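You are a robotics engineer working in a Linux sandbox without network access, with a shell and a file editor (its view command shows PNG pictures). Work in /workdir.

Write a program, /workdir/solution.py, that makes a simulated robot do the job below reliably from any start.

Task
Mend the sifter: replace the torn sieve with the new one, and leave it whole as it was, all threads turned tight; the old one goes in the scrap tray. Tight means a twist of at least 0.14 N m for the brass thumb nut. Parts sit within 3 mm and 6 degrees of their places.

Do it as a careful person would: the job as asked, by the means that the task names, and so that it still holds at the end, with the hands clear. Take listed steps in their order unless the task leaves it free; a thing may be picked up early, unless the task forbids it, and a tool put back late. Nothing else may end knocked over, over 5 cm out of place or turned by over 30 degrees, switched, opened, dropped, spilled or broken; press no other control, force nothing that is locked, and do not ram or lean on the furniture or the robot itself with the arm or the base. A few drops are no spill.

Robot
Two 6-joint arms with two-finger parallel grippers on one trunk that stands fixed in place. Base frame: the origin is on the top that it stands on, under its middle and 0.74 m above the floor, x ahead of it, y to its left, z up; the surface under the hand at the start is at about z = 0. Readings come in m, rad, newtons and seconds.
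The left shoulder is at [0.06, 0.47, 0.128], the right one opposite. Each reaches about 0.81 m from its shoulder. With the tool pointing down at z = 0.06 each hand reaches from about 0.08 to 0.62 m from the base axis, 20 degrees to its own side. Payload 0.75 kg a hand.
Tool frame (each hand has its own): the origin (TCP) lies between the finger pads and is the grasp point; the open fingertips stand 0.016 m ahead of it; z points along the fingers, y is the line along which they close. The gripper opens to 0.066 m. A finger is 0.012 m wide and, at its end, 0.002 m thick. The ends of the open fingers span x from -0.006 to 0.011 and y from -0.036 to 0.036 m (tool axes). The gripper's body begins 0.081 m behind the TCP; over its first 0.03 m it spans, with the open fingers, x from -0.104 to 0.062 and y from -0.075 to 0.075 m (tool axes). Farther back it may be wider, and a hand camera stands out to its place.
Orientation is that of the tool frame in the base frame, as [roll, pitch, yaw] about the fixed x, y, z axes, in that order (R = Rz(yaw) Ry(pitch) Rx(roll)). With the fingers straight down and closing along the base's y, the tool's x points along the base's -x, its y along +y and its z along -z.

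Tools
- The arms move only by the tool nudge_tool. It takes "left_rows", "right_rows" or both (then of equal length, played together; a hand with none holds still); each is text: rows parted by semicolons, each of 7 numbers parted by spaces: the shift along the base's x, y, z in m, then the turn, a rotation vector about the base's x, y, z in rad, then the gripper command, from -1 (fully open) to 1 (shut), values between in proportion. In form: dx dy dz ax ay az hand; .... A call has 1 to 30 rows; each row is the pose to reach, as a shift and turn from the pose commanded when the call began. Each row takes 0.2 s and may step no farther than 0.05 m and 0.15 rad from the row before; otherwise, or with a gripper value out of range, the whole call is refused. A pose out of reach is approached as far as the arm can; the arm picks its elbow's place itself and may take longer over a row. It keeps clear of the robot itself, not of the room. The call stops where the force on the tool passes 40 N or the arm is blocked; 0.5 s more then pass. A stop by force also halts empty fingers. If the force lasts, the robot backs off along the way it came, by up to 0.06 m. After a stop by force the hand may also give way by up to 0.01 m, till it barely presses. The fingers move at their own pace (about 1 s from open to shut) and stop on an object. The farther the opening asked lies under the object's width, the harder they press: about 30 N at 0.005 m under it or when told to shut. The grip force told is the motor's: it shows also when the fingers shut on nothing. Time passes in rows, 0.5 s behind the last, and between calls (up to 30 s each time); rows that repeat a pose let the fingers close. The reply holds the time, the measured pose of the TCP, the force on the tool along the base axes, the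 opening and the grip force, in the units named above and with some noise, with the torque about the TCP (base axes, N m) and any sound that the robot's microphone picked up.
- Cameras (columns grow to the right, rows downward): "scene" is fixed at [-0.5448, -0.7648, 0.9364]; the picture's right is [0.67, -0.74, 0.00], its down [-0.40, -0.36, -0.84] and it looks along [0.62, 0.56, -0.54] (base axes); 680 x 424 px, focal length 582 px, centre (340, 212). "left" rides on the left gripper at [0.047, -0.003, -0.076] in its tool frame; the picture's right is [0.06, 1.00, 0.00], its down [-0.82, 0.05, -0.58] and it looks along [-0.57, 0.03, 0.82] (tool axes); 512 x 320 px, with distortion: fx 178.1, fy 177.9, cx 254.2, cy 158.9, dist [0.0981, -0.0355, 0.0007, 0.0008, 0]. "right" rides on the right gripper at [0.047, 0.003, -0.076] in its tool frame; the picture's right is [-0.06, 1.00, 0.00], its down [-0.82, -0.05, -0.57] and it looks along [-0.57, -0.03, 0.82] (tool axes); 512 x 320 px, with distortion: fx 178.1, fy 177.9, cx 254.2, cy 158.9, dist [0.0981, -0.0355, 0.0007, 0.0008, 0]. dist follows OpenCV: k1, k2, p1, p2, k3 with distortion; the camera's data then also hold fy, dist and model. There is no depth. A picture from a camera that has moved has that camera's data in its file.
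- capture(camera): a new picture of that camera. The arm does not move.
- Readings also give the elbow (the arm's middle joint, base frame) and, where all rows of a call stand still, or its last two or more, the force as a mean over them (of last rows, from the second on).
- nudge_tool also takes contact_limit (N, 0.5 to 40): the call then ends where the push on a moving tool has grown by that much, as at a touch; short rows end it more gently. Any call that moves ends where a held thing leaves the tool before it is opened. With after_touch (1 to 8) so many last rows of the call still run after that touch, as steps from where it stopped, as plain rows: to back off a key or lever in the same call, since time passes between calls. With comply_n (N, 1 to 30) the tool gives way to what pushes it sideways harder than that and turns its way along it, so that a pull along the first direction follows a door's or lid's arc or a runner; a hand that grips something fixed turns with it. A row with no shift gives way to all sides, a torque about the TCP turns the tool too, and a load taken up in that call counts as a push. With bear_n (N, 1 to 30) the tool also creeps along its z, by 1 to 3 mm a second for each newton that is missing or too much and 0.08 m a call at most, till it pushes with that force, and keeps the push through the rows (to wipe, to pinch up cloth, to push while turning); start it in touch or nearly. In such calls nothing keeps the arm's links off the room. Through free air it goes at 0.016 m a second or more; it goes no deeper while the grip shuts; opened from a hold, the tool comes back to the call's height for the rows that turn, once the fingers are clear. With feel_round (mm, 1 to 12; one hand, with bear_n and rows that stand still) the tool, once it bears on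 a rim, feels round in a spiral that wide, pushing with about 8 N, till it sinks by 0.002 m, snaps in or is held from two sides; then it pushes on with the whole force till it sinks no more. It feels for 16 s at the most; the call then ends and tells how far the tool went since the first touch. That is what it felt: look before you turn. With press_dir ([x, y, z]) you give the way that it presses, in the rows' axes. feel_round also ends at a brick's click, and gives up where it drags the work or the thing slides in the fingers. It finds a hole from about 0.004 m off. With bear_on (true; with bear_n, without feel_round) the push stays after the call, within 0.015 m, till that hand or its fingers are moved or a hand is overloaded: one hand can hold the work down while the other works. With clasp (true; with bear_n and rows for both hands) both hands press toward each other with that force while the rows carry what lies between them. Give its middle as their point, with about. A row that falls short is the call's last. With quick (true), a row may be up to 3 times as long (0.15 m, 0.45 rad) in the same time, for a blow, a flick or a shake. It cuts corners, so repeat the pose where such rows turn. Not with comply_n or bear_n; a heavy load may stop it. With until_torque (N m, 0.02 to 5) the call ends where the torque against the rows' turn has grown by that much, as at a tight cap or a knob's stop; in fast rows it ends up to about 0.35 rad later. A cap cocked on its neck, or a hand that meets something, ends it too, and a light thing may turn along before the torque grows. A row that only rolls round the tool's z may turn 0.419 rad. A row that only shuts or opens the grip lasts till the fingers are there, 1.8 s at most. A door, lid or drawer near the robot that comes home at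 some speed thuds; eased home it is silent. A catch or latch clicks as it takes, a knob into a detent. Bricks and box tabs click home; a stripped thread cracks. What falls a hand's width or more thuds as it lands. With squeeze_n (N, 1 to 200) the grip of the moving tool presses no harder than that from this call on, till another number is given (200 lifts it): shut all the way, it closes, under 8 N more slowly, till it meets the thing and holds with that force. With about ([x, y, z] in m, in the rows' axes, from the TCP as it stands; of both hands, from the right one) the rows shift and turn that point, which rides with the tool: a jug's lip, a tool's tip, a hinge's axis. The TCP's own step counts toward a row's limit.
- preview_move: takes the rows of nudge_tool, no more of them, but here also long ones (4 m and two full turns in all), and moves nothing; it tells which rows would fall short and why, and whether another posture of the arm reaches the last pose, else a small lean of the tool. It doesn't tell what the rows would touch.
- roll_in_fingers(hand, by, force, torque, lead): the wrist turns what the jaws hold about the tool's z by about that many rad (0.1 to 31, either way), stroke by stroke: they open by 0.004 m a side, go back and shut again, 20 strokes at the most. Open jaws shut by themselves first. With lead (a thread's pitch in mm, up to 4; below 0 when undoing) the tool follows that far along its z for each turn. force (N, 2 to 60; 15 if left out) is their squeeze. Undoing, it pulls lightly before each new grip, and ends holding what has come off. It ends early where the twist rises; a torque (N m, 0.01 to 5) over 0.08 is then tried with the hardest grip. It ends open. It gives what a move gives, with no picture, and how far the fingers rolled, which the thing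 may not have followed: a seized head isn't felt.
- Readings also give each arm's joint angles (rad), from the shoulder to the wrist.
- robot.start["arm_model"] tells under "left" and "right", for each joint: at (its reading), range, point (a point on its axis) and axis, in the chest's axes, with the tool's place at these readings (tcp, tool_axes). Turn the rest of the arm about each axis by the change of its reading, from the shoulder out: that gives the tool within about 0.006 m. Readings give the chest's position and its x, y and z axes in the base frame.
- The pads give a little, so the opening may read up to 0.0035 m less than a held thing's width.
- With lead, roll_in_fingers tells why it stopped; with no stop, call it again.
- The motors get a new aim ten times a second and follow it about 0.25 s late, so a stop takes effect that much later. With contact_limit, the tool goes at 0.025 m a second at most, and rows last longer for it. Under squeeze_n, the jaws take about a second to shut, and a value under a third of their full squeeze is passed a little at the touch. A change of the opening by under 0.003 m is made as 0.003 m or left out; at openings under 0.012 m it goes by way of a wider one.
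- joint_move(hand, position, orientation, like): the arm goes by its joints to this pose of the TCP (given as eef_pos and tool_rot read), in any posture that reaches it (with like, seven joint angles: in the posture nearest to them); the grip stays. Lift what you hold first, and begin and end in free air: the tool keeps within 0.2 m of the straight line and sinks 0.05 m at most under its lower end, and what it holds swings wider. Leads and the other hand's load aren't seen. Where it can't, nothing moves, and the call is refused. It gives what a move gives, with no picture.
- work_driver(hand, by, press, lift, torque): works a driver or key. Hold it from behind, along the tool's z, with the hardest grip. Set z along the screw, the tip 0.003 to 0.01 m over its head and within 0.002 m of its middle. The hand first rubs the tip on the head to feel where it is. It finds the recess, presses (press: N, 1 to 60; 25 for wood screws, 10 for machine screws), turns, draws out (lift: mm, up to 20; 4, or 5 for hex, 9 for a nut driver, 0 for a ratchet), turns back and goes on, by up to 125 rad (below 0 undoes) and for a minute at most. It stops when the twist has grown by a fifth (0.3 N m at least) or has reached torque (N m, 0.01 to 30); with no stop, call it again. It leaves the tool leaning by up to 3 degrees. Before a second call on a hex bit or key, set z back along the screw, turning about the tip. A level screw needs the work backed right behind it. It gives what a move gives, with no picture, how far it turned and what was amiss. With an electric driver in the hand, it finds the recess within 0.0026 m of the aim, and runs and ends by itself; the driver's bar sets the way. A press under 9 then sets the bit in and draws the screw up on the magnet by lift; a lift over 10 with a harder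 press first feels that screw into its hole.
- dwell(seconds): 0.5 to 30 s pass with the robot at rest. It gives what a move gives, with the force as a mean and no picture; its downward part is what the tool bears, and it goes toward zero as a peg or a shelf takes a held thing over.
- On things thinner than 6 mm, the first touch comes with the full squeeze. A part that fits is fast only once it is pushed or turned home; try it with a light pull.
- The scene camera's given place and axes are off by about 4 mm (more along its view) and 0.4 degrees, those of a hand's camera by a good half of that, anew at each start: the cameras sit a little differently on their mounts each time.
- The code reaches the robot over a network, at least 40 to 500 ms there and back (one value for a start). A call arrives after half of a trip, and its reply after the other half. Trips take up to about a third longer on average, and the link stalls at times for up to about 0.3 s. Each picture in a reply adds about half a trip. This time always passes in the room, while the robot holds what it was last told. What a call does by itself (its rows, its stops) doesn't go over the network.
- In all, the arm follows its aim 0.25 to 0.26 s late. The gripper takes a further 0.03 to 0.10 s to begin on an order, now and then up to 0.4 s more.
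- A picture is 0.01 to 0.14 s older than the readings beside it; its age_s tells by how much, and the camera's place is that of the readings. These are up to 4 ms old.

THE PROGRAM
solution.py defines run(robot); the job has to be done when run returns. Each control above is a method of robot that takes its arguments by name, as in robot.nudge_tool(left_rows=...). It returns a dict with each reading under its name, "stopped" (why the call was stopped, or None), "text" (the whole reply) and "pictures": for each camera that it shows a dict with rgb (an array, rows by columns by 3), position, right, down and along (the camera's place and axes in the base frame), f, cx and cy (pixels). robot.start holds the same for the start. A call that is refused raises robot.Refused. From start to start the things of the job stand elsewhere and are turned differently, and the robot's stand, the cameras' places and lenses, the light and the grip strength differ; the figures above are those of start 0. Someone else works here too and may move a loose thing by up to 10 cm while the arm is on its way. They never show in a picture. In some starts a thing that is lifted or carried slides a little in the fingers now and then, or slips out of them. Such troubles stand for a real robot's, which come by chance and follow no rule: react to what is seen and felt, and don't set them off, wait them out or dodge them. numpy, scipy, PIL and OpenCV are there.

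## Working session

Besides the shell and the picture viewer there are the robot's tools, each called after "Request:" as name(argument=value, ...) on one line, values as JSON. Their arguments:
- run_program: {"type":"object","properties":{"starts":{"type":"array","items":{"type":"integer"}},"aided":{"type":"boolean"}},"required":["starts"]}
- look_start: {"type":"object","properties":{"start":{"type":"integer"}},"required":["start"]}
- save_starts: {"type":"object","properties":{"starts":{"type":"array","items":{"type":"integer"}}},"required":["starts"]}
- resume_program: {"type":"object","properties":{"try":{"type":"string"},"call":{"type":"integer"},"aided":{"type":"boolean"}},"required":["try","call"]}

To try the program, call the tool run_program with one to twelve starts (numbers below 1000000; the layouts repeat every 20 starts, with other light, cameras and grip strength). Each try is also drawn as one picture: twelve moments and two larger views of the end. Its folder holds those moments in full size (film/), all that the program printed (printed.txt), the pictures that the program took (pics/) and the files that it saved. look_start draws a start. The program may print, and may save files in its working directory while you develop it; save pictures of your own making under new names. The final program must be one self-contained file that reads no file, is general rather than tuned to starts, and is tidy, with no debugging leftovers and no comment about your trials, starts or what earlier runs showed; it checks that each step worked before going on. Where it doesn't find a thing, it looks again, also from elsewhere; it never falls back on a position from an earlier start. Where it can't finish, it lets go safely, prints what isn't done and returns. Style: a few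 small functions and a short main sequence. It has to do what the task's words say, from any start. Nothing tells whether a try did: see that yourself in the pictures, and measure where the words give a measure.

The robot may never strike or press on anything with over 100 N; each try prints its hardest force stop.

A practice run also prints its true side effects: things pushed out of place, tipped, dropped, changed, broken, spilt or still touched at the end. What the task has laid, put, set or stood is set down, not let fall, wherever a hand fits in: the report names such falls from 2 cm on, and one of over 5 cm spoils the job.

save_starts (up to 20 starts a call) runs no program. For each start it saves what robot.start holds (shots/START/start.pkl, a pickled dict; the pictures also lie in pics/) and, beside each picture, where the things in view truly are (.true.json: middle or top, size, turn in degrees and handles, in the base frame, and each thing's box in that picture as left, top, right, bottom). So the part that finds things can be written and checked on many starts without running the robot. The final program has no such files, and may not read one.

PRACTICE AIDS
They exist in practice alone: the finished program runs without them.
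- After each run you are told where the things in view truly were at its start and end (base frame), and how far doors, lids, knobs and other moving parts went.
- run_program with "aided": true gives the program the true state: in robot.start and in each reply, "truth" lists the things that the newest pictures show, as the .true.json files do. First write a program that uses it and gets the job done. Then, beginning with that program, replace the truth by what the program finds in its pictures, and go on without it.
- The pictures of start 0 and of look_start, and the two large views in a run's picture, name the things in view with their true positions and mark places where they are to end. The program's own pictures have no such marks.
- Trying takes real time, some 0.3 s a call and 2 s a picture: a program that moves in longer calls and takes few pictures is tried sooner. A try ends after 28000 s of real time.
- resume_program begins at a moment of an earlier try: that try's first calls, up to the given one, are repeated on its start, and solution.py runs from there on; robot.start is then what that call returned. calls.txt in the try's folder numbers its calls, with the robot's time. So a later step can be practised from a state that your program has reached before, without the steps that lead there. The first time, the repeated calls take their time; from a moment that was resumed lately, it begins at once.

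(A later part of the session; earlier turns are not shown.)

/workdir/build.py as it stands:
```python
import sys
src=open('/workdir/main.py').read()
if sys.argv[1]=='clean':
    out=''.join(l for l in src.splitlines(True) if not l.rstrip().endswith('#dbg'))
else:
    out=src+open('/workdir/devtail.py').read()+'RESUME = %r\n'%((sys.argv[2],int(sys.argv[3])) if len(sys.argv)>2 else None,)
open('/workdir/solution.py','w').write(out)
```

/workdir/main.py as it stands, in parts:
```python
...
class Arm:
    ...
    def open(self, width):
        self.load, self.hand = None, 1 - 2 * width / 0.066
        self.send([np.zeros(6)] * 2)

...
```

Request:
run_program(starts=[8,3], aided=true)

```text
start 8: the program ran to its end; ended at 682 s after 411 calls; force stops 0; side effects: none; picture: runs/014_start8/film.png
truly, at the start (base frame, m): new sieve middle [0.264, 0.26, 0.02], turned 126.0 degrees; yellow sweeper middle [0.265, 0.042, 0.104], turned -90.0 degrees; brass thumb nut middle [0.265, 0.04, 0.132], turned -90.0 degrees; torn sieve middle [0.265, 0.04, 0.084], turned -90.0 degrees; scrap tray top [0.27, -0.18, 0.004], turned -90.0 degrees; sifter stand middle [0.265, 0.04, 0.068], turned -90.0 degrees; scrap tray middle [0.27, -0.18, 0.015], turned -90.0 degrees; leaflet middle [0.522, -0.1, 0.133], turned -82.0 degrees; filling nozzle middle [0.211, 0.404, 0.025], turned -65.0 degrees; black push cap middle [0.325, 0.415, 0.011], turned -90.0 degrees; white piston middle [0.325, 0.5, 0.059], turned -90.0 degrees; pump barrel middle [0.205, 0.5, 0.043], turned -90.0 degrees
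truly, at the end (base frame, m): new sieve middle [0.264, 0.04, 0.084], turned 112.0 degrees; yellow sweeper middle [0.265, 0.041, 0.104], turned -90.0 degrees; brass thumb nut middle [0.265, 0.04, 0.132], turned -29.0 degrees; torn sieve middle [0.27, -0.176, 0.024], turned -88.0 degrees; scrap tray top [0.27, -0.18, 0.004], turned -90.0 degrees; filling nozzle middle [0.211, 0.404, 0.025], turned -65.0 degrees; scrap tray middle [0.27, -0.18, 0.015], turned -90.0 degrees; pump barrel middle [0.205, 0.5, 0.043], turned -90.0 degrees; black push cap middle [0.325, 0.415, 0.011], turned -90.0 degrees; white piston middle [0.325, 0.5, 0.059], turned -90.0 degrees; sifter stand middle [0.265, 0.04, 0.068], turned -90.0 degrees; leaflet middle [0.522, -0.1, 0.133], turned -82.0 degrees

start 3: the program ran to its end; ended at 564 s after 409 calls; force stops 0; side effects: none; picture: runs/014_start3/film.png
truly, at the start (base frame, m): new sieve middle [0.408, 0.204, 0.02], turned -111.0 degrees; yellow sweeper middle [0.315, -0.008, 0.104], turned -90.0 degrees; brass thumb nut middle [0.315, -0.01, 0.132], turned -90.0 degrees; torn sieve middle [0.315, -0.01, 0.084], turned -90.0 degrees; scrap tray top [0.32, -0.23, 0.004], turned -90.0 degrees; scrap tray middle [0.32, -0.23, 0.015], turned -90.0 degrees; sifter stand middle [0.315, -0.01, 0.068], turned -90.0 degrees; leaflet middle [0.595, -0.142, 0.133], turned -96.0 degrees; filling nozzle middle [0.261, 0.354, 0.025], turned -65.0 degrees; black push cap middle [0.375, 0.365, 0.011], turned -90.0 degrees; pump barrel middle [0.255, 0.45, 0.043], turned -90.0 degrees; white piston middle [0.375, 0.45, 0.059], turned -90.0 degrees
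truly, at the end (base frame, m): new sieve middle [0.315, -0.01, 0.084], turned -112.0 degrees; yellow sweeper middle [0.315, -0.009, 0.104], turned -82.0 degrees; brass thumb nut middle [0.315, -0.01, 0.132], turned 23.0 degrees; torn sieve middle [0.318, -0.237, 0.024], turned -92.0 degrees; scrap tray top [0.32, -0.23, 0.004], turned -90.0 degrees; filling nozzle middle [0.261, 0.354, 0.025], turned -65.0 degrees; pump barrel middle [0.255, 0.45, 0.043], turned -90.0 degrees; scrap tray middle [0.32, -0.23, 0.015], turned -90.0 degrees; black push cap middle [0.375, 0.365, 0.011], turned -90.0 degrees; white piston middle [0.375, 0.45, 0.059], turned -90.0 degrees; sifter stand middle [0.315, -0.01, 0.068], turned -90.0 degrees
```

```bash
cd /workdir && for r in 014_start8; do grep -v -e glimpse -e 'level ' runs/$r/out.txt | awk '/pick new/{f=1} f' | sed 's/stopped in row \([0-9]*\) ([a-z]* hand): /r\1 /; s/the force on the tool changed by as much as was asked/FORCE/; s/; the commanded pose now lies on the row.s line, as far along as the tool got/ (line)/' | grep -v '  T ' | cut -c1-200; done
```

```text
217   359 pick new sieve left [ 328.1  310.9   36.3]
219   362     settled [-0.3 -0.2 -0.9] [-0.   0.3  0.1]
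221   364   held new sieve q 0.98 [ 4.2 -0.6 -4.4] [-1.1 -1.7  0. ] w 0.0272
223   368   held new sieve q 0.97 [ 4.3 -0.7 -4.4] [-1.5 -1.9  0.4] w 0.0272
226   374   held new sieve q 0.97 [ 4.3 -0.6 -4.4] [-0.1 -0.1  0.4] w 0.0272
226   374   measure sifter q 1.00 [ 267.3   44.3  106.3] [-0.  0. -0.]
228   376   held new sieve q 0.95 [ 4.3 -0.6 -4.4] [-0.1  0.1 -0.5] w 0.0272
228   376   measure sifter q 1.00 [ 265.3   45.5  105.3] [-0. -0. -0.]
238   390     settled [ 0.9 -0.2 -2.3] [ 0.2 -0.3 -0.3]
239   393     stopped: r6 FORCE (line) [ 263.9   42.5  161. ] [-0.4, 1.1, -2.7]
239   393   lowered 8 [-2.8  1.8 60.3] [-0.4, 1.1, -2.7]
240   396   lowered 13 [-2.  -0.8  4.6] [1.3, -2.4, 1.6]
241   396   held new sieve q 0.78 [ 4.6 -0.2 -7.5] [-0.8  1.  -0.5] w 0.0255
242   415   felt clock: 415.1
left_eef_pos: [0.2641, 0.0386, 0.0948]
left_tool_rot: [-3.058, -0.007, 1.573]
left_wrist_force: [0.1, -1.0, 9.6]
left_mean force: [-0.08, 1.23, 8.35]
left_wrist_torque: [0.15, -0.18, 0.18]
left_width: 0.0255
left_finger_force: 17.5
left_joint angles: [1.1, 0.492, 0.0, 1.316, 0.073, 1.37
243   416   lowered 8 [-2.3 -1.9 -2.9] [-1.7, -2.4, 6.5]
247   421   measure sifter q 1.00 [ 264.7   44.2  105.7] [ 0.1 -0.  -0. ]
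248   421   on post? new sieve q 0.88 [-0.7 -0.6 -1.2] 0.0
253   430   measure sweeper q 1.00 [ 138.5  317.4   54.2] [-0.3 -0.1 -0.9]
255   433   measure sweeper q 0.98 [ 138.8  317.7   54.7] [-0.3 -0.2 -0.4]
255   433 pick sweeper left [ 138.8  314.7   60.2]
257   437     settled [-0.8 -0.6 -1.4] [-0.   0.2  0.1]
259   439   held sweeper q 0.90 [ 3.8 -0.4  6.4] [-0.8 -0.7 -0.3] w 0.0272
261   442   held sweeper q 0.89 [ 3.9 -0.2  6.4] [ 0.  -0.3 -0.7] w 0.0272
263   446   held sweeper q 0.88 [ 3.8 -0.2  6.2] [ 0.1 -0.1  0.2] w 0.0272
263   446   measure sifter q 0.96 [ 265.    44.3  106. ] [ 0.  0. -0.]
273   460     settled [-0.7  0.   1.6] [-0.1 -0.3 -0. ]
274   460   held sweeper q 0.93 [ 3.9 -0.3  6.4] [ 0.1  0.3 -0. ] w 0.0272
274   460   measure sifter q 1.00 [ 264.5   44.1  106. ] [ 0. -0. -0.]
282   470     settled [ 0.9 -0.6 -1.1] [ 0.   0.5  0. ]
283   470   held sweeper q 0.93 [ 3.9 -0.2  6.3] [-0.1 -0.6 -0. ] w 0.0272
283   470   measure sifter q 1.00 [ 264.5   44.1  105.8] [ 0. -0. -0.]
284   474   lowered 8 [-0.6 -0.5  0.1] [1.8, -0.8, 5.2]
285   474   held sweeper q 0.94 [ 3.7 -0.1  6.7] [-1.2 -0.2  0.4] w 0.0272
289   480   measure sifter q 1.00 [ 264.8   44.1  105.6] [ 0.1  0.  -0. ]
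290   480   on post? sweeper q 0.96 [-0.6 -0.5 -0. ] 0.0
295   488   measure thumb nut q 0.93 [  97.9  222.9   14. ] [-0.1  0.  -0. ]
297   490   measure thumb nut q 0.93 [  99.1  222.1   14.8] [-0.1  0.  -0. ]
297   490 pick thumb nut left [  99.1  219.1   21.8]
301   496     settled [ 0.3 -0.8 -1. ] [-0.   0.6  0.6]
303   498   held thumb nut q 0.69 [ 2.6 -0.1  8.9] [-1.3 -0.2  0. ] w 0.0255
305   501   held thumb nut q 0.99 [ 2.6 -0.2  9.2] [-2.1 -0.2  0.6] w 0.0255
307   505   held thumb nut q 0.96 [ 2.5 -0.3  9.2] [ 0.4  0.6  0.3] w 0.0255
307   505   measure sifter q 1.00 [ 264.2   44.3  105.4] [ 0.  0. -0.]
311   510     settled [-0.1  0.   0.2] [ 0.2 -0.2  0.2]
312   510   held thumb nut q 0.95 [ 2.6 -0.2  9.1] [-0.3  0.4 -0.2] w 0.0255
312   510   measure sifter q 1.00 [ 264.5   44.2  105.7] [-0.  0. -0.]
319   520     settled [-0.2  1.2 -1.6] [ 0.3  0.7 -0.2]
320   520   held thumb nut q 0.95 [ 2.5 -0.3  9.1] [-0.3 -0.6  0.2] w 0.0255
320   520   measure sifter q 1.00 [ 264.3   44.2  105.6] [-0.  0. -0.]
321   523     stopped: r5 FORCE (line) [ 264.3   40.2  153.4] [-1.1, 2.4, -7.5]
321   523   lowered 8 [-0.3 -1.2 -1.6] [-1.1, 2.4, -7.5]
322   523   held thumb nut q 0.90 [ 3.7 -0.2  8.2] [-1.6 -0.5 -0.2] w 0.0255
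326   527   measure sifter q 1.00 [ 264.9   43.7  105.5] [ 0. -0. -0.]
327   527   on post? thumb nut q 0.85 [-0.2  0.3  6. ] -0.0
332   535     settled [ 0.1  0.6 -0.9] [ 0.2  0.  -0.1]
335   539   measure sifter q 0.92 [ 263.7   43.   105.5] [-0.  0.  0.]
335   539   on post? thumb nut q 0.77 [ 0.   1.7  5.9] -0.0
339   545     settled [ 0.9 -0.4 -1. ] [ 0.3 -0.4 -0.5]
341   551   screw 0 rise 5.9 wound 2.63 [-0.02, -0.1, 0.08] [0.5, 1.2, -1.4]
344   556   measure sifter q 0.92 [ 264.3   43.1  105.7] [-0. -0.  0.]
344   556   on post? thumb nut q 0.71 [-0.2  1.3  4.9] -0.0
347   560     settled [ 0.6  0.1 -0.1] [-0.  -0.2 -0.1]
349   566   screw 1 rise 4.9 wound 2.62 [-0.07, -0.06, 0.06] [0.3, 2.0, -6.0]
352   572   measure sifter q 0.92 [ 264.1   43.2  105.4] [-0. -0.  0.]
352   572   on post? thumb nut q 0.81 [-0.1  1.2  4. ] -0.0
358   580     settled [ 0.6  0.4 -3.3] [ 0.1  0.5  0.6]
360   586   screw 2 rise 4.0 wound 2.62 [-0.07, -0.05, 0.08] [-0.1, 1.2, -1.3]
363   591   measure sifter q 0.92 [ 264.4   43.5  105.4] [-0. -0.  0.]
363   591   on post? thumb nut q 0.80 [-0.1  1.1  3.2] -0.0
368   598     settled [ 0.5  0.6 -1.1] [ 0.3  0.4  0.2]
370   604   screw 3 rise 3.2 wound 2.63 [-0.09, -0.07, 0.11] [-1.0, 0.5, -0.5]
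373   609   measure sifter q 0.93 [ 263.8   43.3  105.6] [-0. -0.  0.]
373   609   on post? thumb nut q 0.77 [-0.1  1.1  2.8] -0.0
377   615     settled [-0.4 -0.7 -1. ] [ 0.2  0.1 -0.1]
379   621   screw 4 rise 2.8 wound 2.62 [-0.07, -0.03, 0.06] [-2.4, 1.1, -0.5]
382   626   measure sifter q 0.92 [ 264.    43.2  105.3] [-0. -0.  0.]
382   626   on post? thumb nut q 0.72 [-0.1  1.   2.2] 0.0
387   633     settled [ 0.2 -0.5  0.3] [-0.2  0.2  0.3]
389   639   screw 5 rise 2.2 wound 2.62 [-0.06, -0.07, 0.08] [0.4, 1.5, -6.6]
392   644   measure sifter q 0.93 [ 264.2   43.1  105.3] [-0. -0.  0.]
392   644   on post? thumb nut q 0.77 [-0.1  0.9  1.3] 0.0
395   648     settled [-0.4 -0.3  0.1] [ 0.1 -0.2  0.2]
397   655   screw 6 rise 1.3 wound 2.62 [-0.11, -0.04, 0.08] [0.5, -0.6, -8.4]
400   660   measure sifter q 0.92 [ 263.8   43.6  105.3] [-0. -0.  0.]
400   660   on post? thumb nut q 0.73 [-0.1  0.9  0.4] 0.0
403   664     settled [-0.7 -0.2 -1.2] [ 0.1  0.1  0.1]
405   670     stopped: r9 the torque grew by the amount asked; the commanded pose is now the measured one [ 264.    45.4  147.2] [-1.1, 0.4, 1.9]
405   670   screw 7 rise 0.4 wound 0.69 [0.11, 0.07, -0.05] [-1.1, 0.4, 1.9]
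```

```bash
cd /workdir && cat > lg.sh <<'E'
#!/bin/bash
# lg.sh run from to [extra grep -v]
awk -v a=$2 -v b=$3 '$1+0>=a && $1+0<=b && $1 ~ /^[0-9]+$/' runs/$1/out.txt | grep -v -E "${4:-ZZZ}" | sed 's/stopped in row \([0-9]*\) ([a-z]* hand): /r\1 /; s/the force on the tool changed by as much as was asked/FORCE/; s/; the commanded pose now lies on the row.s line, as far along as the tool got/ (line)/; s/; the commanded pose is now the measured one/ (meas)/; s/  */ /g; s/\[ /[/g' | cut -c1-${W:-170}
E
chmod +x lg.sh
./lg.sh 014_start8 205 218 'level' | cut -c1-120; echo; ./lg.sh 014_start3 215 420 'glimpse|level| T |measure sifter' | awk 'NR<42||NR>58'; python3 - <<'E'
import pickle
for r in('014_start8','014_start3'):
    st,C=pickle.load(open(f'/workdir/runs/{r}/rec.pkl','rb'))
    for n,k,x in C:
        if 'feel_round' in k: print([l for l in x['text'].split('\n') if not l.startswith(('left','right','chest','clock'))])
E
cat runs/014_start3/printed.txt | tail -5; ls runs/014_start3
```

```text
206 344 T new [329, 315, 20] 126.0 0 sweeper [144, 319, 34] -92.0 0 nut [101, 217, 7] 20.0 0 torn [270, -176, 24] -88.0 
206 344 glimpse sifter s 1.04 [264. 44.2 105.8] 0
208 347 T new [329, 315, 20] 126.0 0 sweeper [144, 319, 34] -92.0 0 nut [101, 217, 7] 20.0 0 torn [270, -176, 24] -88.0 
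208 347 glimpse sifter s 1.11 [264. 44.2 105.8] 0
208 347 measure sifter q 1.00 [264.6 44.3 105.8] [0. 0. 0.]
210 349 T new [329, 315, 20] 126.0 0 sweeper [144, 319, 34] -92.0 0 nut [101, 217, 7] 20.0 0 torn [270, -176, 24] -88.0 
210 349 glimpse sifter s 0.96 [264.7 44.2 105.8] 0
210 349 measure sifter q 1.00 [264.5 44. 105.7] [-0.2 0. -0. ]
213 354 T new [329, 315, 20] 126.0 0 sweeper [144, 319, 34] -92.0 0 nut [101, 217, 7] 20.0 0 torn [270, -176, 24] -88.0 
213 354 glimpse new sieve s 1.00 [332. 305.7 41.1] 0
215 357 T new [329, 315, 20] 126.0 0 sweeper [144, 319, 34] -92.0 0 nut [101, 217, 7] 20.0 0 torn [270, -176, 24] -88.0 
215 357 glimpse new sieve s 1.00 [328. 311.7 41.1] 0
215 357 measure new sieve q 0.79 [328.8 312. 39.7] [-0.7 -0.4 -0. ]
217 359 T new [329, 315, 20] 126.0 0 sweeper [144, 319, 34] -92.0 0 nut [101, 217, 7] 20.0 0 torn [270, -176, 24] -88.0 
217 359 glimpse new sieve s 1.00 [326.8 314. 41.1] 0
217 359 measure new sieve q 0.79 [328.1 313.9 39.8] [-0.8 -0.7 -0. ]
217 359 pick new sieve left [328.1 310.9 36.3]

217 300 settled [-0.1 -0.4 -2.2] [-0.2 0.5 0.2]
218 302 stopped: r7 FORCE (line) [315.8 -11.2 143.9] [2.1, -5.2, 0.7]
218 302 lowered 8 [-0.8 -0. 42.8] [2.1, -5.2, 0.7]
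219 305 lowered 13 [-0.7 0.2 1.4] [2.8, -3.9, 1.3]
220 305 held new sieve q 0.78 [1. 0.2 -2.1] [-0.7 -0.3 -0. ] w 0.0254
225 310 on post? new sieve q 0.85 [-0.5 -0.3 -0.8] 0.0
238 330 measure sweeper q 0.83 [124.1 -297. 51.9] [0.2 0. -0.3]
240 332 measure sweeper q 0.82 [123.5 -298.6 52.6] [0.1 0.1 0.1]
240 332 pick sweeper right [123.5 -297.2 58.4]
246 339 settled [0.9 0.4 -1.1] [-0.1 0.2 0.1]
248 340 held sweeper q 0.95 [3. -0.1 8.7] [1.1 0.3 1.1] w 0.0271
250 343 held sweeper q 0.95 [2.8 0. 8.9] [0.3 1.5 1.4] w 0.0271
252 347 held sweeper q 0.99 [2.7 -0.2 9.3] [-0.5 0.1 0.1] w 0.0271
255 351 settled [0.3 -0.2 0.7] [-0.4 -0.2 -0.1]
256 351 held sweeper q 0.95 [2.9 -0.1 9. ] [0.3 0.1 0.1] w 0.0271
264 359 settled [-0.4 -0.2 4.1] [0. -0. -0.]
265 359 held sweeper q 1.00 [2.6 -0.2 9.1] [0.1 0. 0. ] w 0.0271
266 361 lowered 8 [0.7 0.6 0.9] [0.3, 1.1, 0.6]
267 361 held sweeper q 0.92 [2.3 -0.2 9.8] [0.7 -0.5 -0.3] w 0.0271
272 366 on post? sweeper q 0.86 [0.6 0.2 0.9] -1.3
282 378 measure thumb nut q 0.74 [71.2 -200.2 10.7] [0.1 0. -0. ]
290 390 measure thumb nut q 0.41 [326.4 45. 31.2] [-0. -0. -0.]
296 402 measure thumb nut q 0.83 [46.6 -254.3 12.2] [0. 0. -0.]
298 403 measure thumb nut q 0.78 [45.5 -256.4 12. ] [0.1 -0. 0. ]
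298 403 pick thumb nut right [45.5 -254. 19.2]
300 406 settled [-0.2 -0.2 -1. ] [0.1 0. 0. ]
302 407 held thumb nut q 0.86 [2.4 -0.1 9.6] [3.7 0.1 0. ] w 0.0254
304 411 held thumb nut q 0.95 [2.3 -0.3 10.2] [5.1 0.6 0.4] w 0.0254
306 414 held thumb nut q 0.86 [2.5 -0.3 9.4] [0. 1. -0.4] w 0.0254
312 420 settled [-0.4 -0.5 -1.3] [0.5 -0.3 -0.2]
313 420 held thumb nut q 0.89 [2.6 -0.1 9.3] [-0.2 0.4 0.2] w 0.0254
319 426 settled [0.5 0. 1. ] [0.3 -0.1 0.1]
320 426 held thumb nut q 0.89 [2.4 -0.2 9.7] [-0.1 0.4 -0.1] w 0.0254
321 428 lowered 8 [0.5 0.4 -1.9] [4.8, 7.3, 1.0]
322 428 held thumb nut q 0.91 [3.3 -0. 9. ] [1.9 0.2 0.1] w 0.0254
327 432 on post? thumb nut q 0.81 [0.1 0.1 6. ] 0.0
330 436 settled [0.7 0.2 -0.2] [0. 0.4 -0.1]
333 439 on post? thumb nut q 0.72 [0.2 -0.1 5.6] -0.0
335 441 settled [-0.7 -0.1 1. ] [-0. 0.1 -0.2]
337 446 screw 0 rise 5.6 wound 2.61 [0.03, -0.04, 0.1] [4.1, 4.0, -5.2]
340 451 on post? thumb nut q 0.80 [-0.1 -0.3 4.2] -0.0
396 544 on post? thumb nut q 0.76 [-0. -0.3 -0.5] -0.0
401 549 settled [-0.2 -0.3 -3.7] [-0.3 -0. -0. ]
403 555 stopped: r10 the torque grew by the amount asked (meas) [315.5 -6.3 148.1] [1.3, 3.2, 4.8]
403 555 screw 7 rise -0.5 wound 0.36 [-0.06, 0.06, -0.02] [1.3, 3.2, 4.8]
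['the left tool went since the first touch: [0.0, -0.0014, -0.0025]']
calls.txt
film
film.png
out.txt
pics
printed.txt
rec.pkl
solution.py
```

View /workdir/runs/014_start3/film.png

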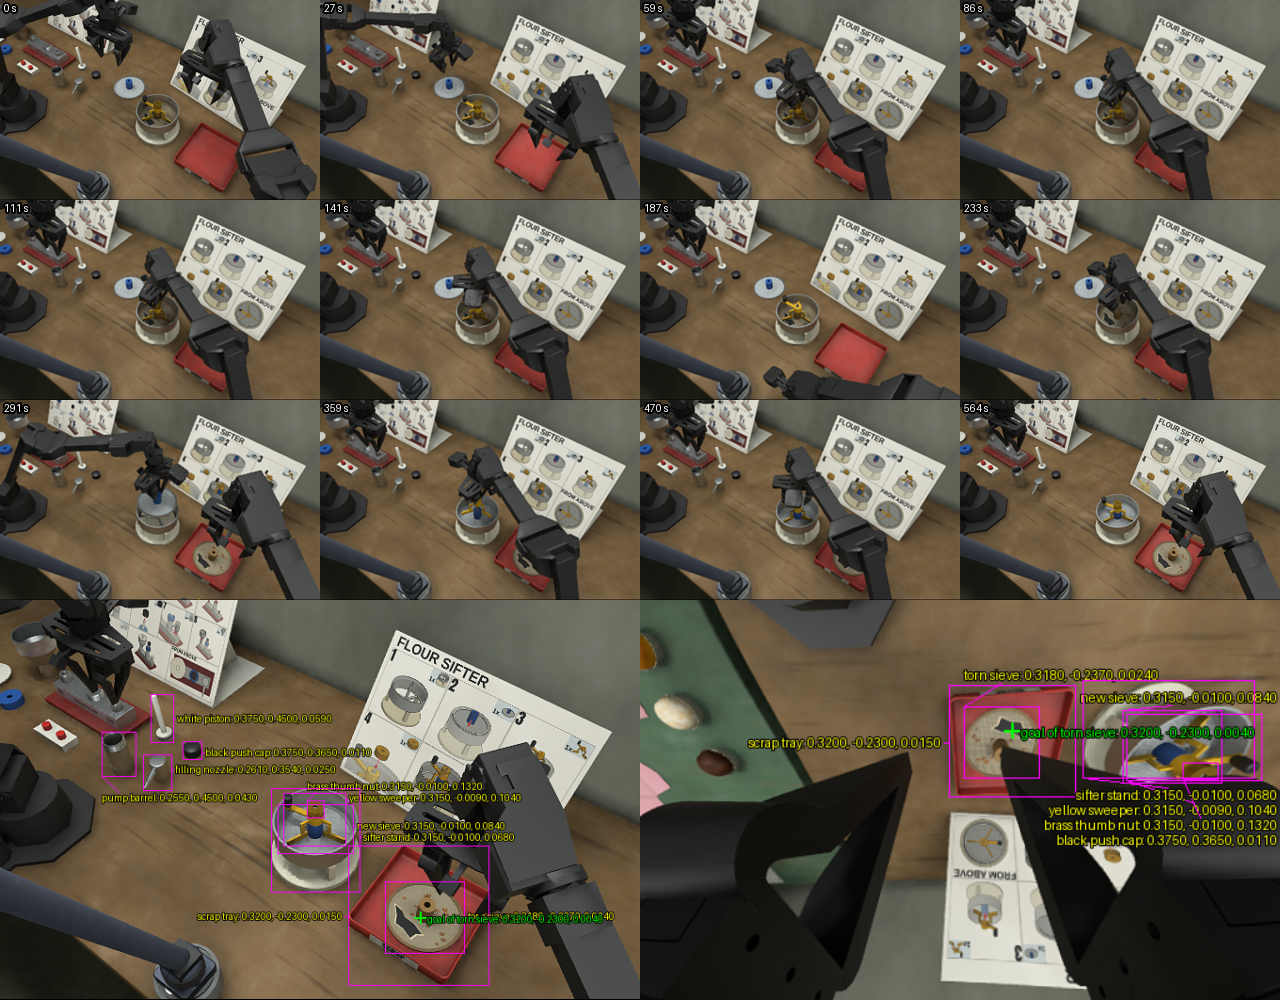

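```bash
cd /workdir && wc -l main.py devtail.py build.py && sed -n 1,330p main.py
```

```text
  757 main.py
   39 devtail.py
    7 build.py
  803 total
"""Mends the sifter: nut and sweeper off, torn sieve into the tray, new sieve in, all put back."""
from dataclasses import dataclass

import cv2
import numpy as np
from scipy.spatial.transform import Rotation as Rot

UP = np.array([0.0, 0.0, 1.0])
FLAT = np.array([1.0, 1.0, 0.0])
LEVEL = Rot.identity()
DOWN = Rot.from_euler("xyz", [np.pi, 0, np.pi])

EDGE, STEP, BAR = 0, 1, 2  # outline marks: any edge, dark-to-light edge, middle of a yellow bar
FIXED, FIRM, LOOSE, FREE = 1e8, 3e4, 1e3, 1e2  # how firmly a fit keeps the tilt that it was given

TIP = 0.0165  # fingertips ahead of the TCP
JOINTS = [0, 1, 3, 4, 5, 6]  # the readings that belong to real joints
PLAY = np.array([0.0035, 0.012, 0.007, 0.003, 0.003, 0.004])  # lag of each joint behind its command
SWING = 2.6  # the wrist rolls this far to each side
RIM_HEIGHT = 0.1046
POST = 0.0324  # top of the post above the rim
THREAD = 0.006  # rise of the nut until it is free
CARRY = 0.15  # height at which anything passes over the sifter
TIGHT = 0.14


class Stuck(Exception):
    """The job cannot go on."""


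class Slipped(Exception):
    """The hand has lost, or did not get, its part."""


# ---------------------------------------------------------------- shapes

def unit(v):
    return v / (np.linalg.norm(v, axis=-1, keepdims=True) + 1e-12)


def apart(a, b):
    return np.linalg.norm((a - b) * FLAT, axis=-1)


def turn(angle):
    return Rot.from_rotvec(angle * UP)


def yaw_of(rot):
    x = rot.apply([1.0, 0, 0])
    return np.arctan2(x[1], x[0])


def swing(a, b):
    """The least rotation that takes direction a to direction b."""
    axis = np.cross(a, b)
    return Rot.from_rotvec(unit(axis) * np.arctan2(np.linalg.norm(axis), a @ b))


def ramp(x, low, high):
    return np.clip(2 * (x - low) / (high - low) - 1, -1, 1)


def ring(radius, height, n=16, kind=EDGE, width=0.0):
    """Marks along a circle. A mark is a row: point, tangent, kind, and how far outside a second edge runs."""
    a = np.linspace(0, 2 * np.pi, n, endpoint=False)
    c, s, one = np.cos(a), np.sin(a), np.ones(n)
    return np.c_[radius * c, radius * s, height * one, -s, c, 0 * one, kind * one, width * one]


def line(a, b, n, kind):
    return np.c_[np.linspace(a, b, n), np.tile(unit(b - a), (n, 1)), np.full(n, kind), np.zeros(n)]


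def spokes(degrees, inner, outer, height, n):
    ways = [np.array([np.cos(a), np.sin(a), 0]) for a in np.radians(degrees)]
    return np.vstack([line(inner * w + height * UP, outer * w + height * UP, n, BAR) for w in ways])


def finger(width, side):
    """Corners of a finger's silhouette in the tool frame."""
    corners = [[0.0129, 0.0088, -0.0035], [0.0089, 0, TIP], [-0.0014, 0, TIP], [-0.0117, 0.0026, -0.0135]]
    return (np.array(corners) + [0, width / 2, 0]) * [1, side, 1]


@dataclass(eq=False)
class Part:
    """A thing of the job. Its origin is the middle of the top of its hub or rim."""
    name: str
    radius: float
    foot: float  # its lowest point below the origin
    paint: list  # (tone, weight, marks): what it looks like from afar
    outline: np.ndarray = None  # its edges, for measuring from near
    hub: float = 0.0  # length of its hub
    seat: float = 0.0  # its origin above the rim when it sits on the post
    grip: float = 0.0  # how far the fingertips reach below the origin
    round: bool = True
    pos: np.ndarray = None
    rot: Rot = LEVEL
    on_post: bool = False


def make_parts():
    def hole(radius):
        return [("light", 0.4, ring(radius + 0.003, 0, 8)), ("light", -0.4, ring(radius - 0.002, 0, 8))]

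    def on_table(radius, height):
        return [("grey", -0.3, ring(radius, height)), ("yellow", -0.2, ring(radius, height))]

    sieve = np.vstack([ring(0.014, 0, 40), ring(0.0053, 0, 16), ring(0.0665, -0.0345, 160, width=-0.0055)])
    bars = np.vstack([spokes([90], 0.02, 0.042, -0.009, 10), spokes([30, 150, 270], 0.038, 0.055, -0.047, 10)])
    stand = Part("sifter", 0.082, RIM_HEIGHT,
                 [("light", 0.8, ring(0.072, 0, 32)), ("light", -0.8, ring(0.066, 0, 32)),
                  ("grey", 0.4, ring(0.072, 0, 32)), ("grey", -0.2, ring(0.088, 0))],
                 ring(0.0699, 0, 200, STEP, 0.0038))
    tray = Part("scrap tray", 0.12, 0.03,
                [("red", 0.5, ring(0.08, -0.01, 32)), ("red", 0.3, ring(0.09, 0, 32)), ("red", -0.3, ring(0.125, 0, 32))])
    nut = Part("thumb nut", 0.014, 0.014,
               [("yellow", 0.5, ring(0.01, 0))] + hole(0.0032) + on_table(0.023, 0),
               np.vstack([ring(0.014, 0, 60), ring(0.0032, 0, 20), ring(0.014, -0.014, 60)]),
               hub=0.014, seat=0.0344, grip=0.0095, on_post=True)
    sweeper = Part("sweeper", 0.062, 0.054,
                   [("yellow", 0.2, ring(0.01, 0, 8)), ("yellow", 0.2, bars[:10:2]), ("yellow", 0.3, bars[10::3]),
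                    ("grey", -0.2, ring(0.07, -0.05, 8))] + hole(0.0055),
                   np.vstack([ring(0.014, 0, 60), ring(0.0055, 0, 24), bars]),
                   hub=0.02, seat=0.0194, grip=0.011, round=False, on_post=True)
    torn = Part("torn sieve", 0.0665, 0.04,
                [("pale", 0.9, ring(0.054, -0.035, 24)), ("pale", -0.9, ring(0.072, -0.035, 24))] + hole(0.0053),
                sieve, hub=0.04, seat=-0.0006, grip=0.02, on_post=True)
    new = Part("new sieve", 0.0665, 0.04,
               [("blue", 0.4, ring(0.01, 0)), ("grey", 0.3, ring(0.06, -0.035, 24)),
                ("grey", -0.3, ring(0.074, -0.035, 24))],
               sieve, hub=0.04, seat=-0.0006, grip=0.02)
    return stand, tray, nut, sweeper, torn, new


# ---------------------------------------------------------------- pictures

class View:
    """A hand camera's picture, taken from `place` with the picture's axes as columns of `axes`."""

    def __init__(self, picture, place, axes):
        self.place, self.axes, self.lens = place, axes, picture["dist"]
        self.focal = np.array([picture["f"], picture["fy"]])
        self.centre = np.array([picture["cx"], picture["cy"]])
        self.rgb = cv2.GaussianBlur(np.asarray(picture["rgb"], np.float32), (0, 0), 0.7)
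        self.clear = np.pad(np.ones(np.subtract(self.rgb.shape[:2], 4), np.float32), 2)
        r, g, b = np.moveaxis(np.log(self.rgb + 10), 2, 0)
        self.tone = {"yellow": ramp(g - b, 0.42, 0.7), "red": ramp(r - g, 0.33, 0.48), "blue": ramp(b - r, 0.2, 0.5),
                     "grey": ramp(np.hypot(r - g, g - b - 0.03), 0.27, 0.15), "pale": ramp(r - b, 0.7, 0.0), "light": g}

    def project(self, points):
        x, y, z = np.moveaxis((points - self.place) @ self.axes, -1, 0)
        x, y = x / np.maximum(z, 1e-3), y / np.maximum(z, 1e-3)
        r = np.minimum(x * x + y * y, 2.6)
        k1, k2, p1, p2, k3 = self.lens
        gain = 1 + r * (k1 + r * (k2 + r * k3))
        return np.stack([x * gain + 2 * p1 * x * y + p2 * (r + 2 * x * x),
                         y * gain + p1 * (r + 2 * y * y) + 2 * p2 * x * y], -1) * self.focal + self.centre

    @staticmethod
    def sample(image, pixels):
        return cv2.remap(image, pixels.astype(np.float32), None, cv2.INTER_LINEAR)

    def seen(self, pixels):
        return self.sample(self.clear, pixels[None])[0] > 0.99

    def hide(self, polygon):
        polygon = np.clip(polygon, -2000, 2000).round().astype(np.int32)
        cv2.fillPoly(self.clear, [polygon], 0)
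        cv2.polylines(self.clear, [polygon], True, 0, 4)

    def search(self, paint, around, half, rots):
        """Best score, place and rotation for a paint within a level square."""
        span = np.linspace(-half, half, 1 + 2 * min(round(half / 0.002), 80 if len(rots) == 1 else 36))
        grid = around + np.stack(np.meshgrid(span, span, [0.0]), -1).reshape(-1, 3)
        tones = {tone: np.dstack([self.tone[tone] * self.clear, self.clear]) for tone, _, _ in paint}
        found = []
        for rot in rots:
            score, shown = 0, 1
            for tone, weight, marks in paint:
                total, share = self.sample(tones[tone], self.project(grid[:, None] + rot.apply(marks[:, :3]))).mean(1).T
                score, shown = score + weight * total / (share + 1e-6), np.minimum(shown, share)
            score = score * np.clip(shown / 0.3 - 0.7, 0, 1)
            found.append((score.max(), grid[score.argmax()], rot))
        return max(found, key=lambda f: f[0])

    def trace(self, outline, pos, rot, reach):
        """Looks for each mark within `reach` pixels across its line."""
        points, tangents, bars = pos + rot.apply(outline[:, :3]), rot.apply(outline[:, 3:6]), outline[:, 6] == BAR
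        pixels = self.project(points)
        second = self.project(points + np.cross(tangents, rot.apply(UP)) * outline[:, 7:])
        normals = unit(self.project(points + 1e-4 * tangents) - pixels)[:, ::-1] * [-1, 1]
        steps = np.arange(-reach, reach + 0.01, 0.25)
        across = normals[:, None] * steps[:, None]

        def rise(start):
            middle, half = start[:, None] + across, normals[:, None] / 2
            return self.sample(self.rgb, middle + half) - self.sample(self.rgb, middle - half)

        own, other = rise(pixels), rise(second)
        own = np.where(outline[:, 6:7] == STEP, np.maximum(own.mean(2), 0), np.sqrt(np.mean(own ** 2, 2)))
        other = np.where(outline[:, 7:] == 0, own, np.sqrt(np.mean(other ** 2, 2)))
        strength = (np.sqrt(own) + np.sqrt(other)) ** 2 / 4
        if bars.any():
            yellow = cv2.GaussianBlur(self.tone["yellow"], (0, 0), 2.5)
            strength[bars] = 20 * self.sample(yellow, pixels[bars, None] + across[bars]) + 15
        best = np.argmax(strength * (1 - 0.4 * ~bars[:, None] * (steps / reach) ** 2), 1)
        peak = strength[np.arange(len(best)), best]
        weight = (np.abs(steps - steps[best, None]) < 1.3) * np.maximum(strength - 0.6 * peak[:, None], 0)
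        found = pixels + normals * (weight @ steps / (weight.sum(1) + 1e-9))[:, None]
        visible = self.seen(pixels) & self.seen(second)
        return found, normals, visible, visible & self.seen(found) & (peak > 2) & (best > 0) & (best < len(steps) - 1)

    def fit(self, outline, pos, rot, stiff, reaches=(6, 4, 3, 2)):
        """Fits an outline to the picture; gives the share of marks that agree, and the pose."""
        eye = rot.inv().apply(self.place - pos)
        at_top = outline[:, :3] + (eye - outline[:, :3]) * outline[:, 2:3] / (outline[:, 2:3] - eye[2])
        behind_hub = (outline[:, 2] < -0.008) & (apart(at_top, 0) < 0.0155)
        outline = outline[~behind_hub]
        prior, x = np.array([100, 100, 100, stiff, stiff, FREE if BAR in outline[:, 6] else FIXED]), np.zeros(6)

        def pose(x):
            return pos + x[:3], rot * Rot.from_rotvec(x[3:])

        def miss(x):
            p, r = pose(x)
            return np.sum((self.project(p + r.apply(outline[ok, :3])) - found[ok]) * normals[ok], 1)

        for reach in reaches:
            found, normals, visible, ok = self.trace(outline, *pose(x), reach)
            if ok.sum() < 12:
                return 0.0, pos, rot
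            for _ in range(4):
                m = miss(x)
                jac = np.stack([(miss(x + d) - m) / 1e-5 for d in np.eye(6) * 1e-5], 1)
                trusted = jac.T / (1 + (m / (0.2 * reach)) ** 2)
                x = x - np.linalg.solve(trusted @ jac + np.diag(prior), trusted @ m + prior * x)
        return np.sum(np.abs(miss(x)) < 0.7) / max(visible.sum(), len(outline) / 5), *pose(x)

    def best_fit(self, part, guesses, stiff):
        return max((self.fit(part.outline, pos, rot, stiff) for pos, rot in guesses), key=lambda f: f[0])

    def along_ray(self, pos, heights):
        """Points that look like `pos` but lie higher or lower."""
        ray = (self.place - pos) / (self.place - pos)[2]
        return [pos + ray * height for height in heights]


# ---------------------------------------------------------------- arms

class Arm:
    """One arm. Poses are its readings, with the lean of the readings against the true vertical taken out."""

    def __init__(self, robot, side):
        self.robot, self.side, self.sign = robot, side, 1 if side == "left" else -1
        self.model, self.chest = robot.start["arm_model"][side], np.array(robot.start["chest position"])
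        self.note(robot.start)
        self.shoulder = np.array([0.06, 0.47 * self.sign, 0.128])
        self.camera = np.array([0.047, -0.003 * self.sign, -0.075])
        self.hand = -1.0
        self.aim = -UP  # commanded direction of the fingers
        self.slack = np.zeros(6)  # how far each joint's command leads the joint
        self.tilt = LEVEL  # correction of the readings
        self.floor = 0.0  # height of the table in the readings
        self.load = None  # the held part; `hold` is its pose in the tool frame
        self.hold = None

    def note(self, reply):
        def reading(name):
            return np.array(reply[f"{self.side}_{name}"])
        self.pos, self.read = reading("eef_pos"), Rot.from_euler("xyz", reading("tool_rot"))
        self.joints, self.width = reading("joint angles")[JOINTS], float(reading("width"))
        self.twist = float(reading("wrist_torque")[2])
        self.reply = reply  #dbg

    @property
    def rot(self):
        return self.tilt * self.read

    def forward(self, joints):
        """Place, rotation and Jacobian of the tool at these joint angles."""
        at, points, axes = (np.array(self.model[key])[JOINTS] for key in ("at", "point", "axis"))
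        rot, shift = LEVEL, self.chest
        for i, angle in enumerate(joints - at):
            axes[i], points[i] = rot.apply(unit(axes[i])), rot.apply(points[i]) + shift
            joint = Rot.from_rotvec(axes[i] * angle)
            rot, shift = joint * rot, joint.apply(shift - points[i]) + points[i]
        pos = rot.apply(self.model["tcp"]) + shift
        return pos, rot, np.vstack([np.cross(axes, pos - points).T, axes.T])

    def jacobian_after(self, step):
        joints = self.joints.copy()
        pos, rot, jac = self.forward(joints)
        goal, goal_rot = pos + step[:3], Rot.from_rotvec(step[3:]) * rot
        for _ in range(12):
            rest = np.r_[goal - pos, (goal_rot * rot.inv()).as_rotvec()]
            joints += np.clip(np.linalg.solve(jac.T @ jac + 1e-4 * np.eye(6), jac.T @ rest), -0.3, 0.3)
            pos, rot, jac = self.forward(joints)
        return jac

    def attitude(self, *places, yaw=0.0):
        """Fingers down and camera to the outside, leaning just enough to reach all these places."""
        for lean in np.arange(0, 0.75, 0.05):
            wrist = 0.2 * np.array([0, self.sign * np.sin(lean), np.cos(lean)])
            if all(np.linalg.norm(place + wrist - self.shoulder) < 0.58 for place in places):
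                break
        return turn(yaw - self.sign * np.pi / 2) * Rot.from_euler("y", -lean) * DOWN

    def send(self, rows, **options):
        """Plays rows; tells whether they were stopped."""
        text = ";".join(" ".join(f"{v:.5f}" for v in [*row, self.hand]) for row in rows)
        reply = self.robot.nudge_tool(**{f"{self.side}_rows": text}, **options)
        self.note(reply)
        self.aim = Rot.from_rotvec(rows[-1][3:]).apply(self.aim)
        if reply["stopped"]: log("    stopped:", reply["stopped"], self.pos * 1e3, reply[self.side + "_wrist_force"])  #dbg
        if "now the measured one" in (reply["stopped"] or ""):
            self.aim, self.slack = self.read.apply(UP), np.zeros(6)
        if self.load and self.width < 0.018:
            raise Slipped
        return bool(reply["stopped"])

    def gap(self, pos, rot):
        return np.r_[pos - self.pos, (self.tilt.inv() * rot * self.read.inv()).as_rotvec()]

    def move(self, pos, rot=None, pace=0.03, **options):
        """Moves in a straight line, allowing for the lag of joints that turn round."""
        gap = self.gap(pos, self.rot if rot is None else rot)
        jac = self.jacobian_after(gap)
        change = np.linalg.lstsq(jac, gap, rcond=None)[0]
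```

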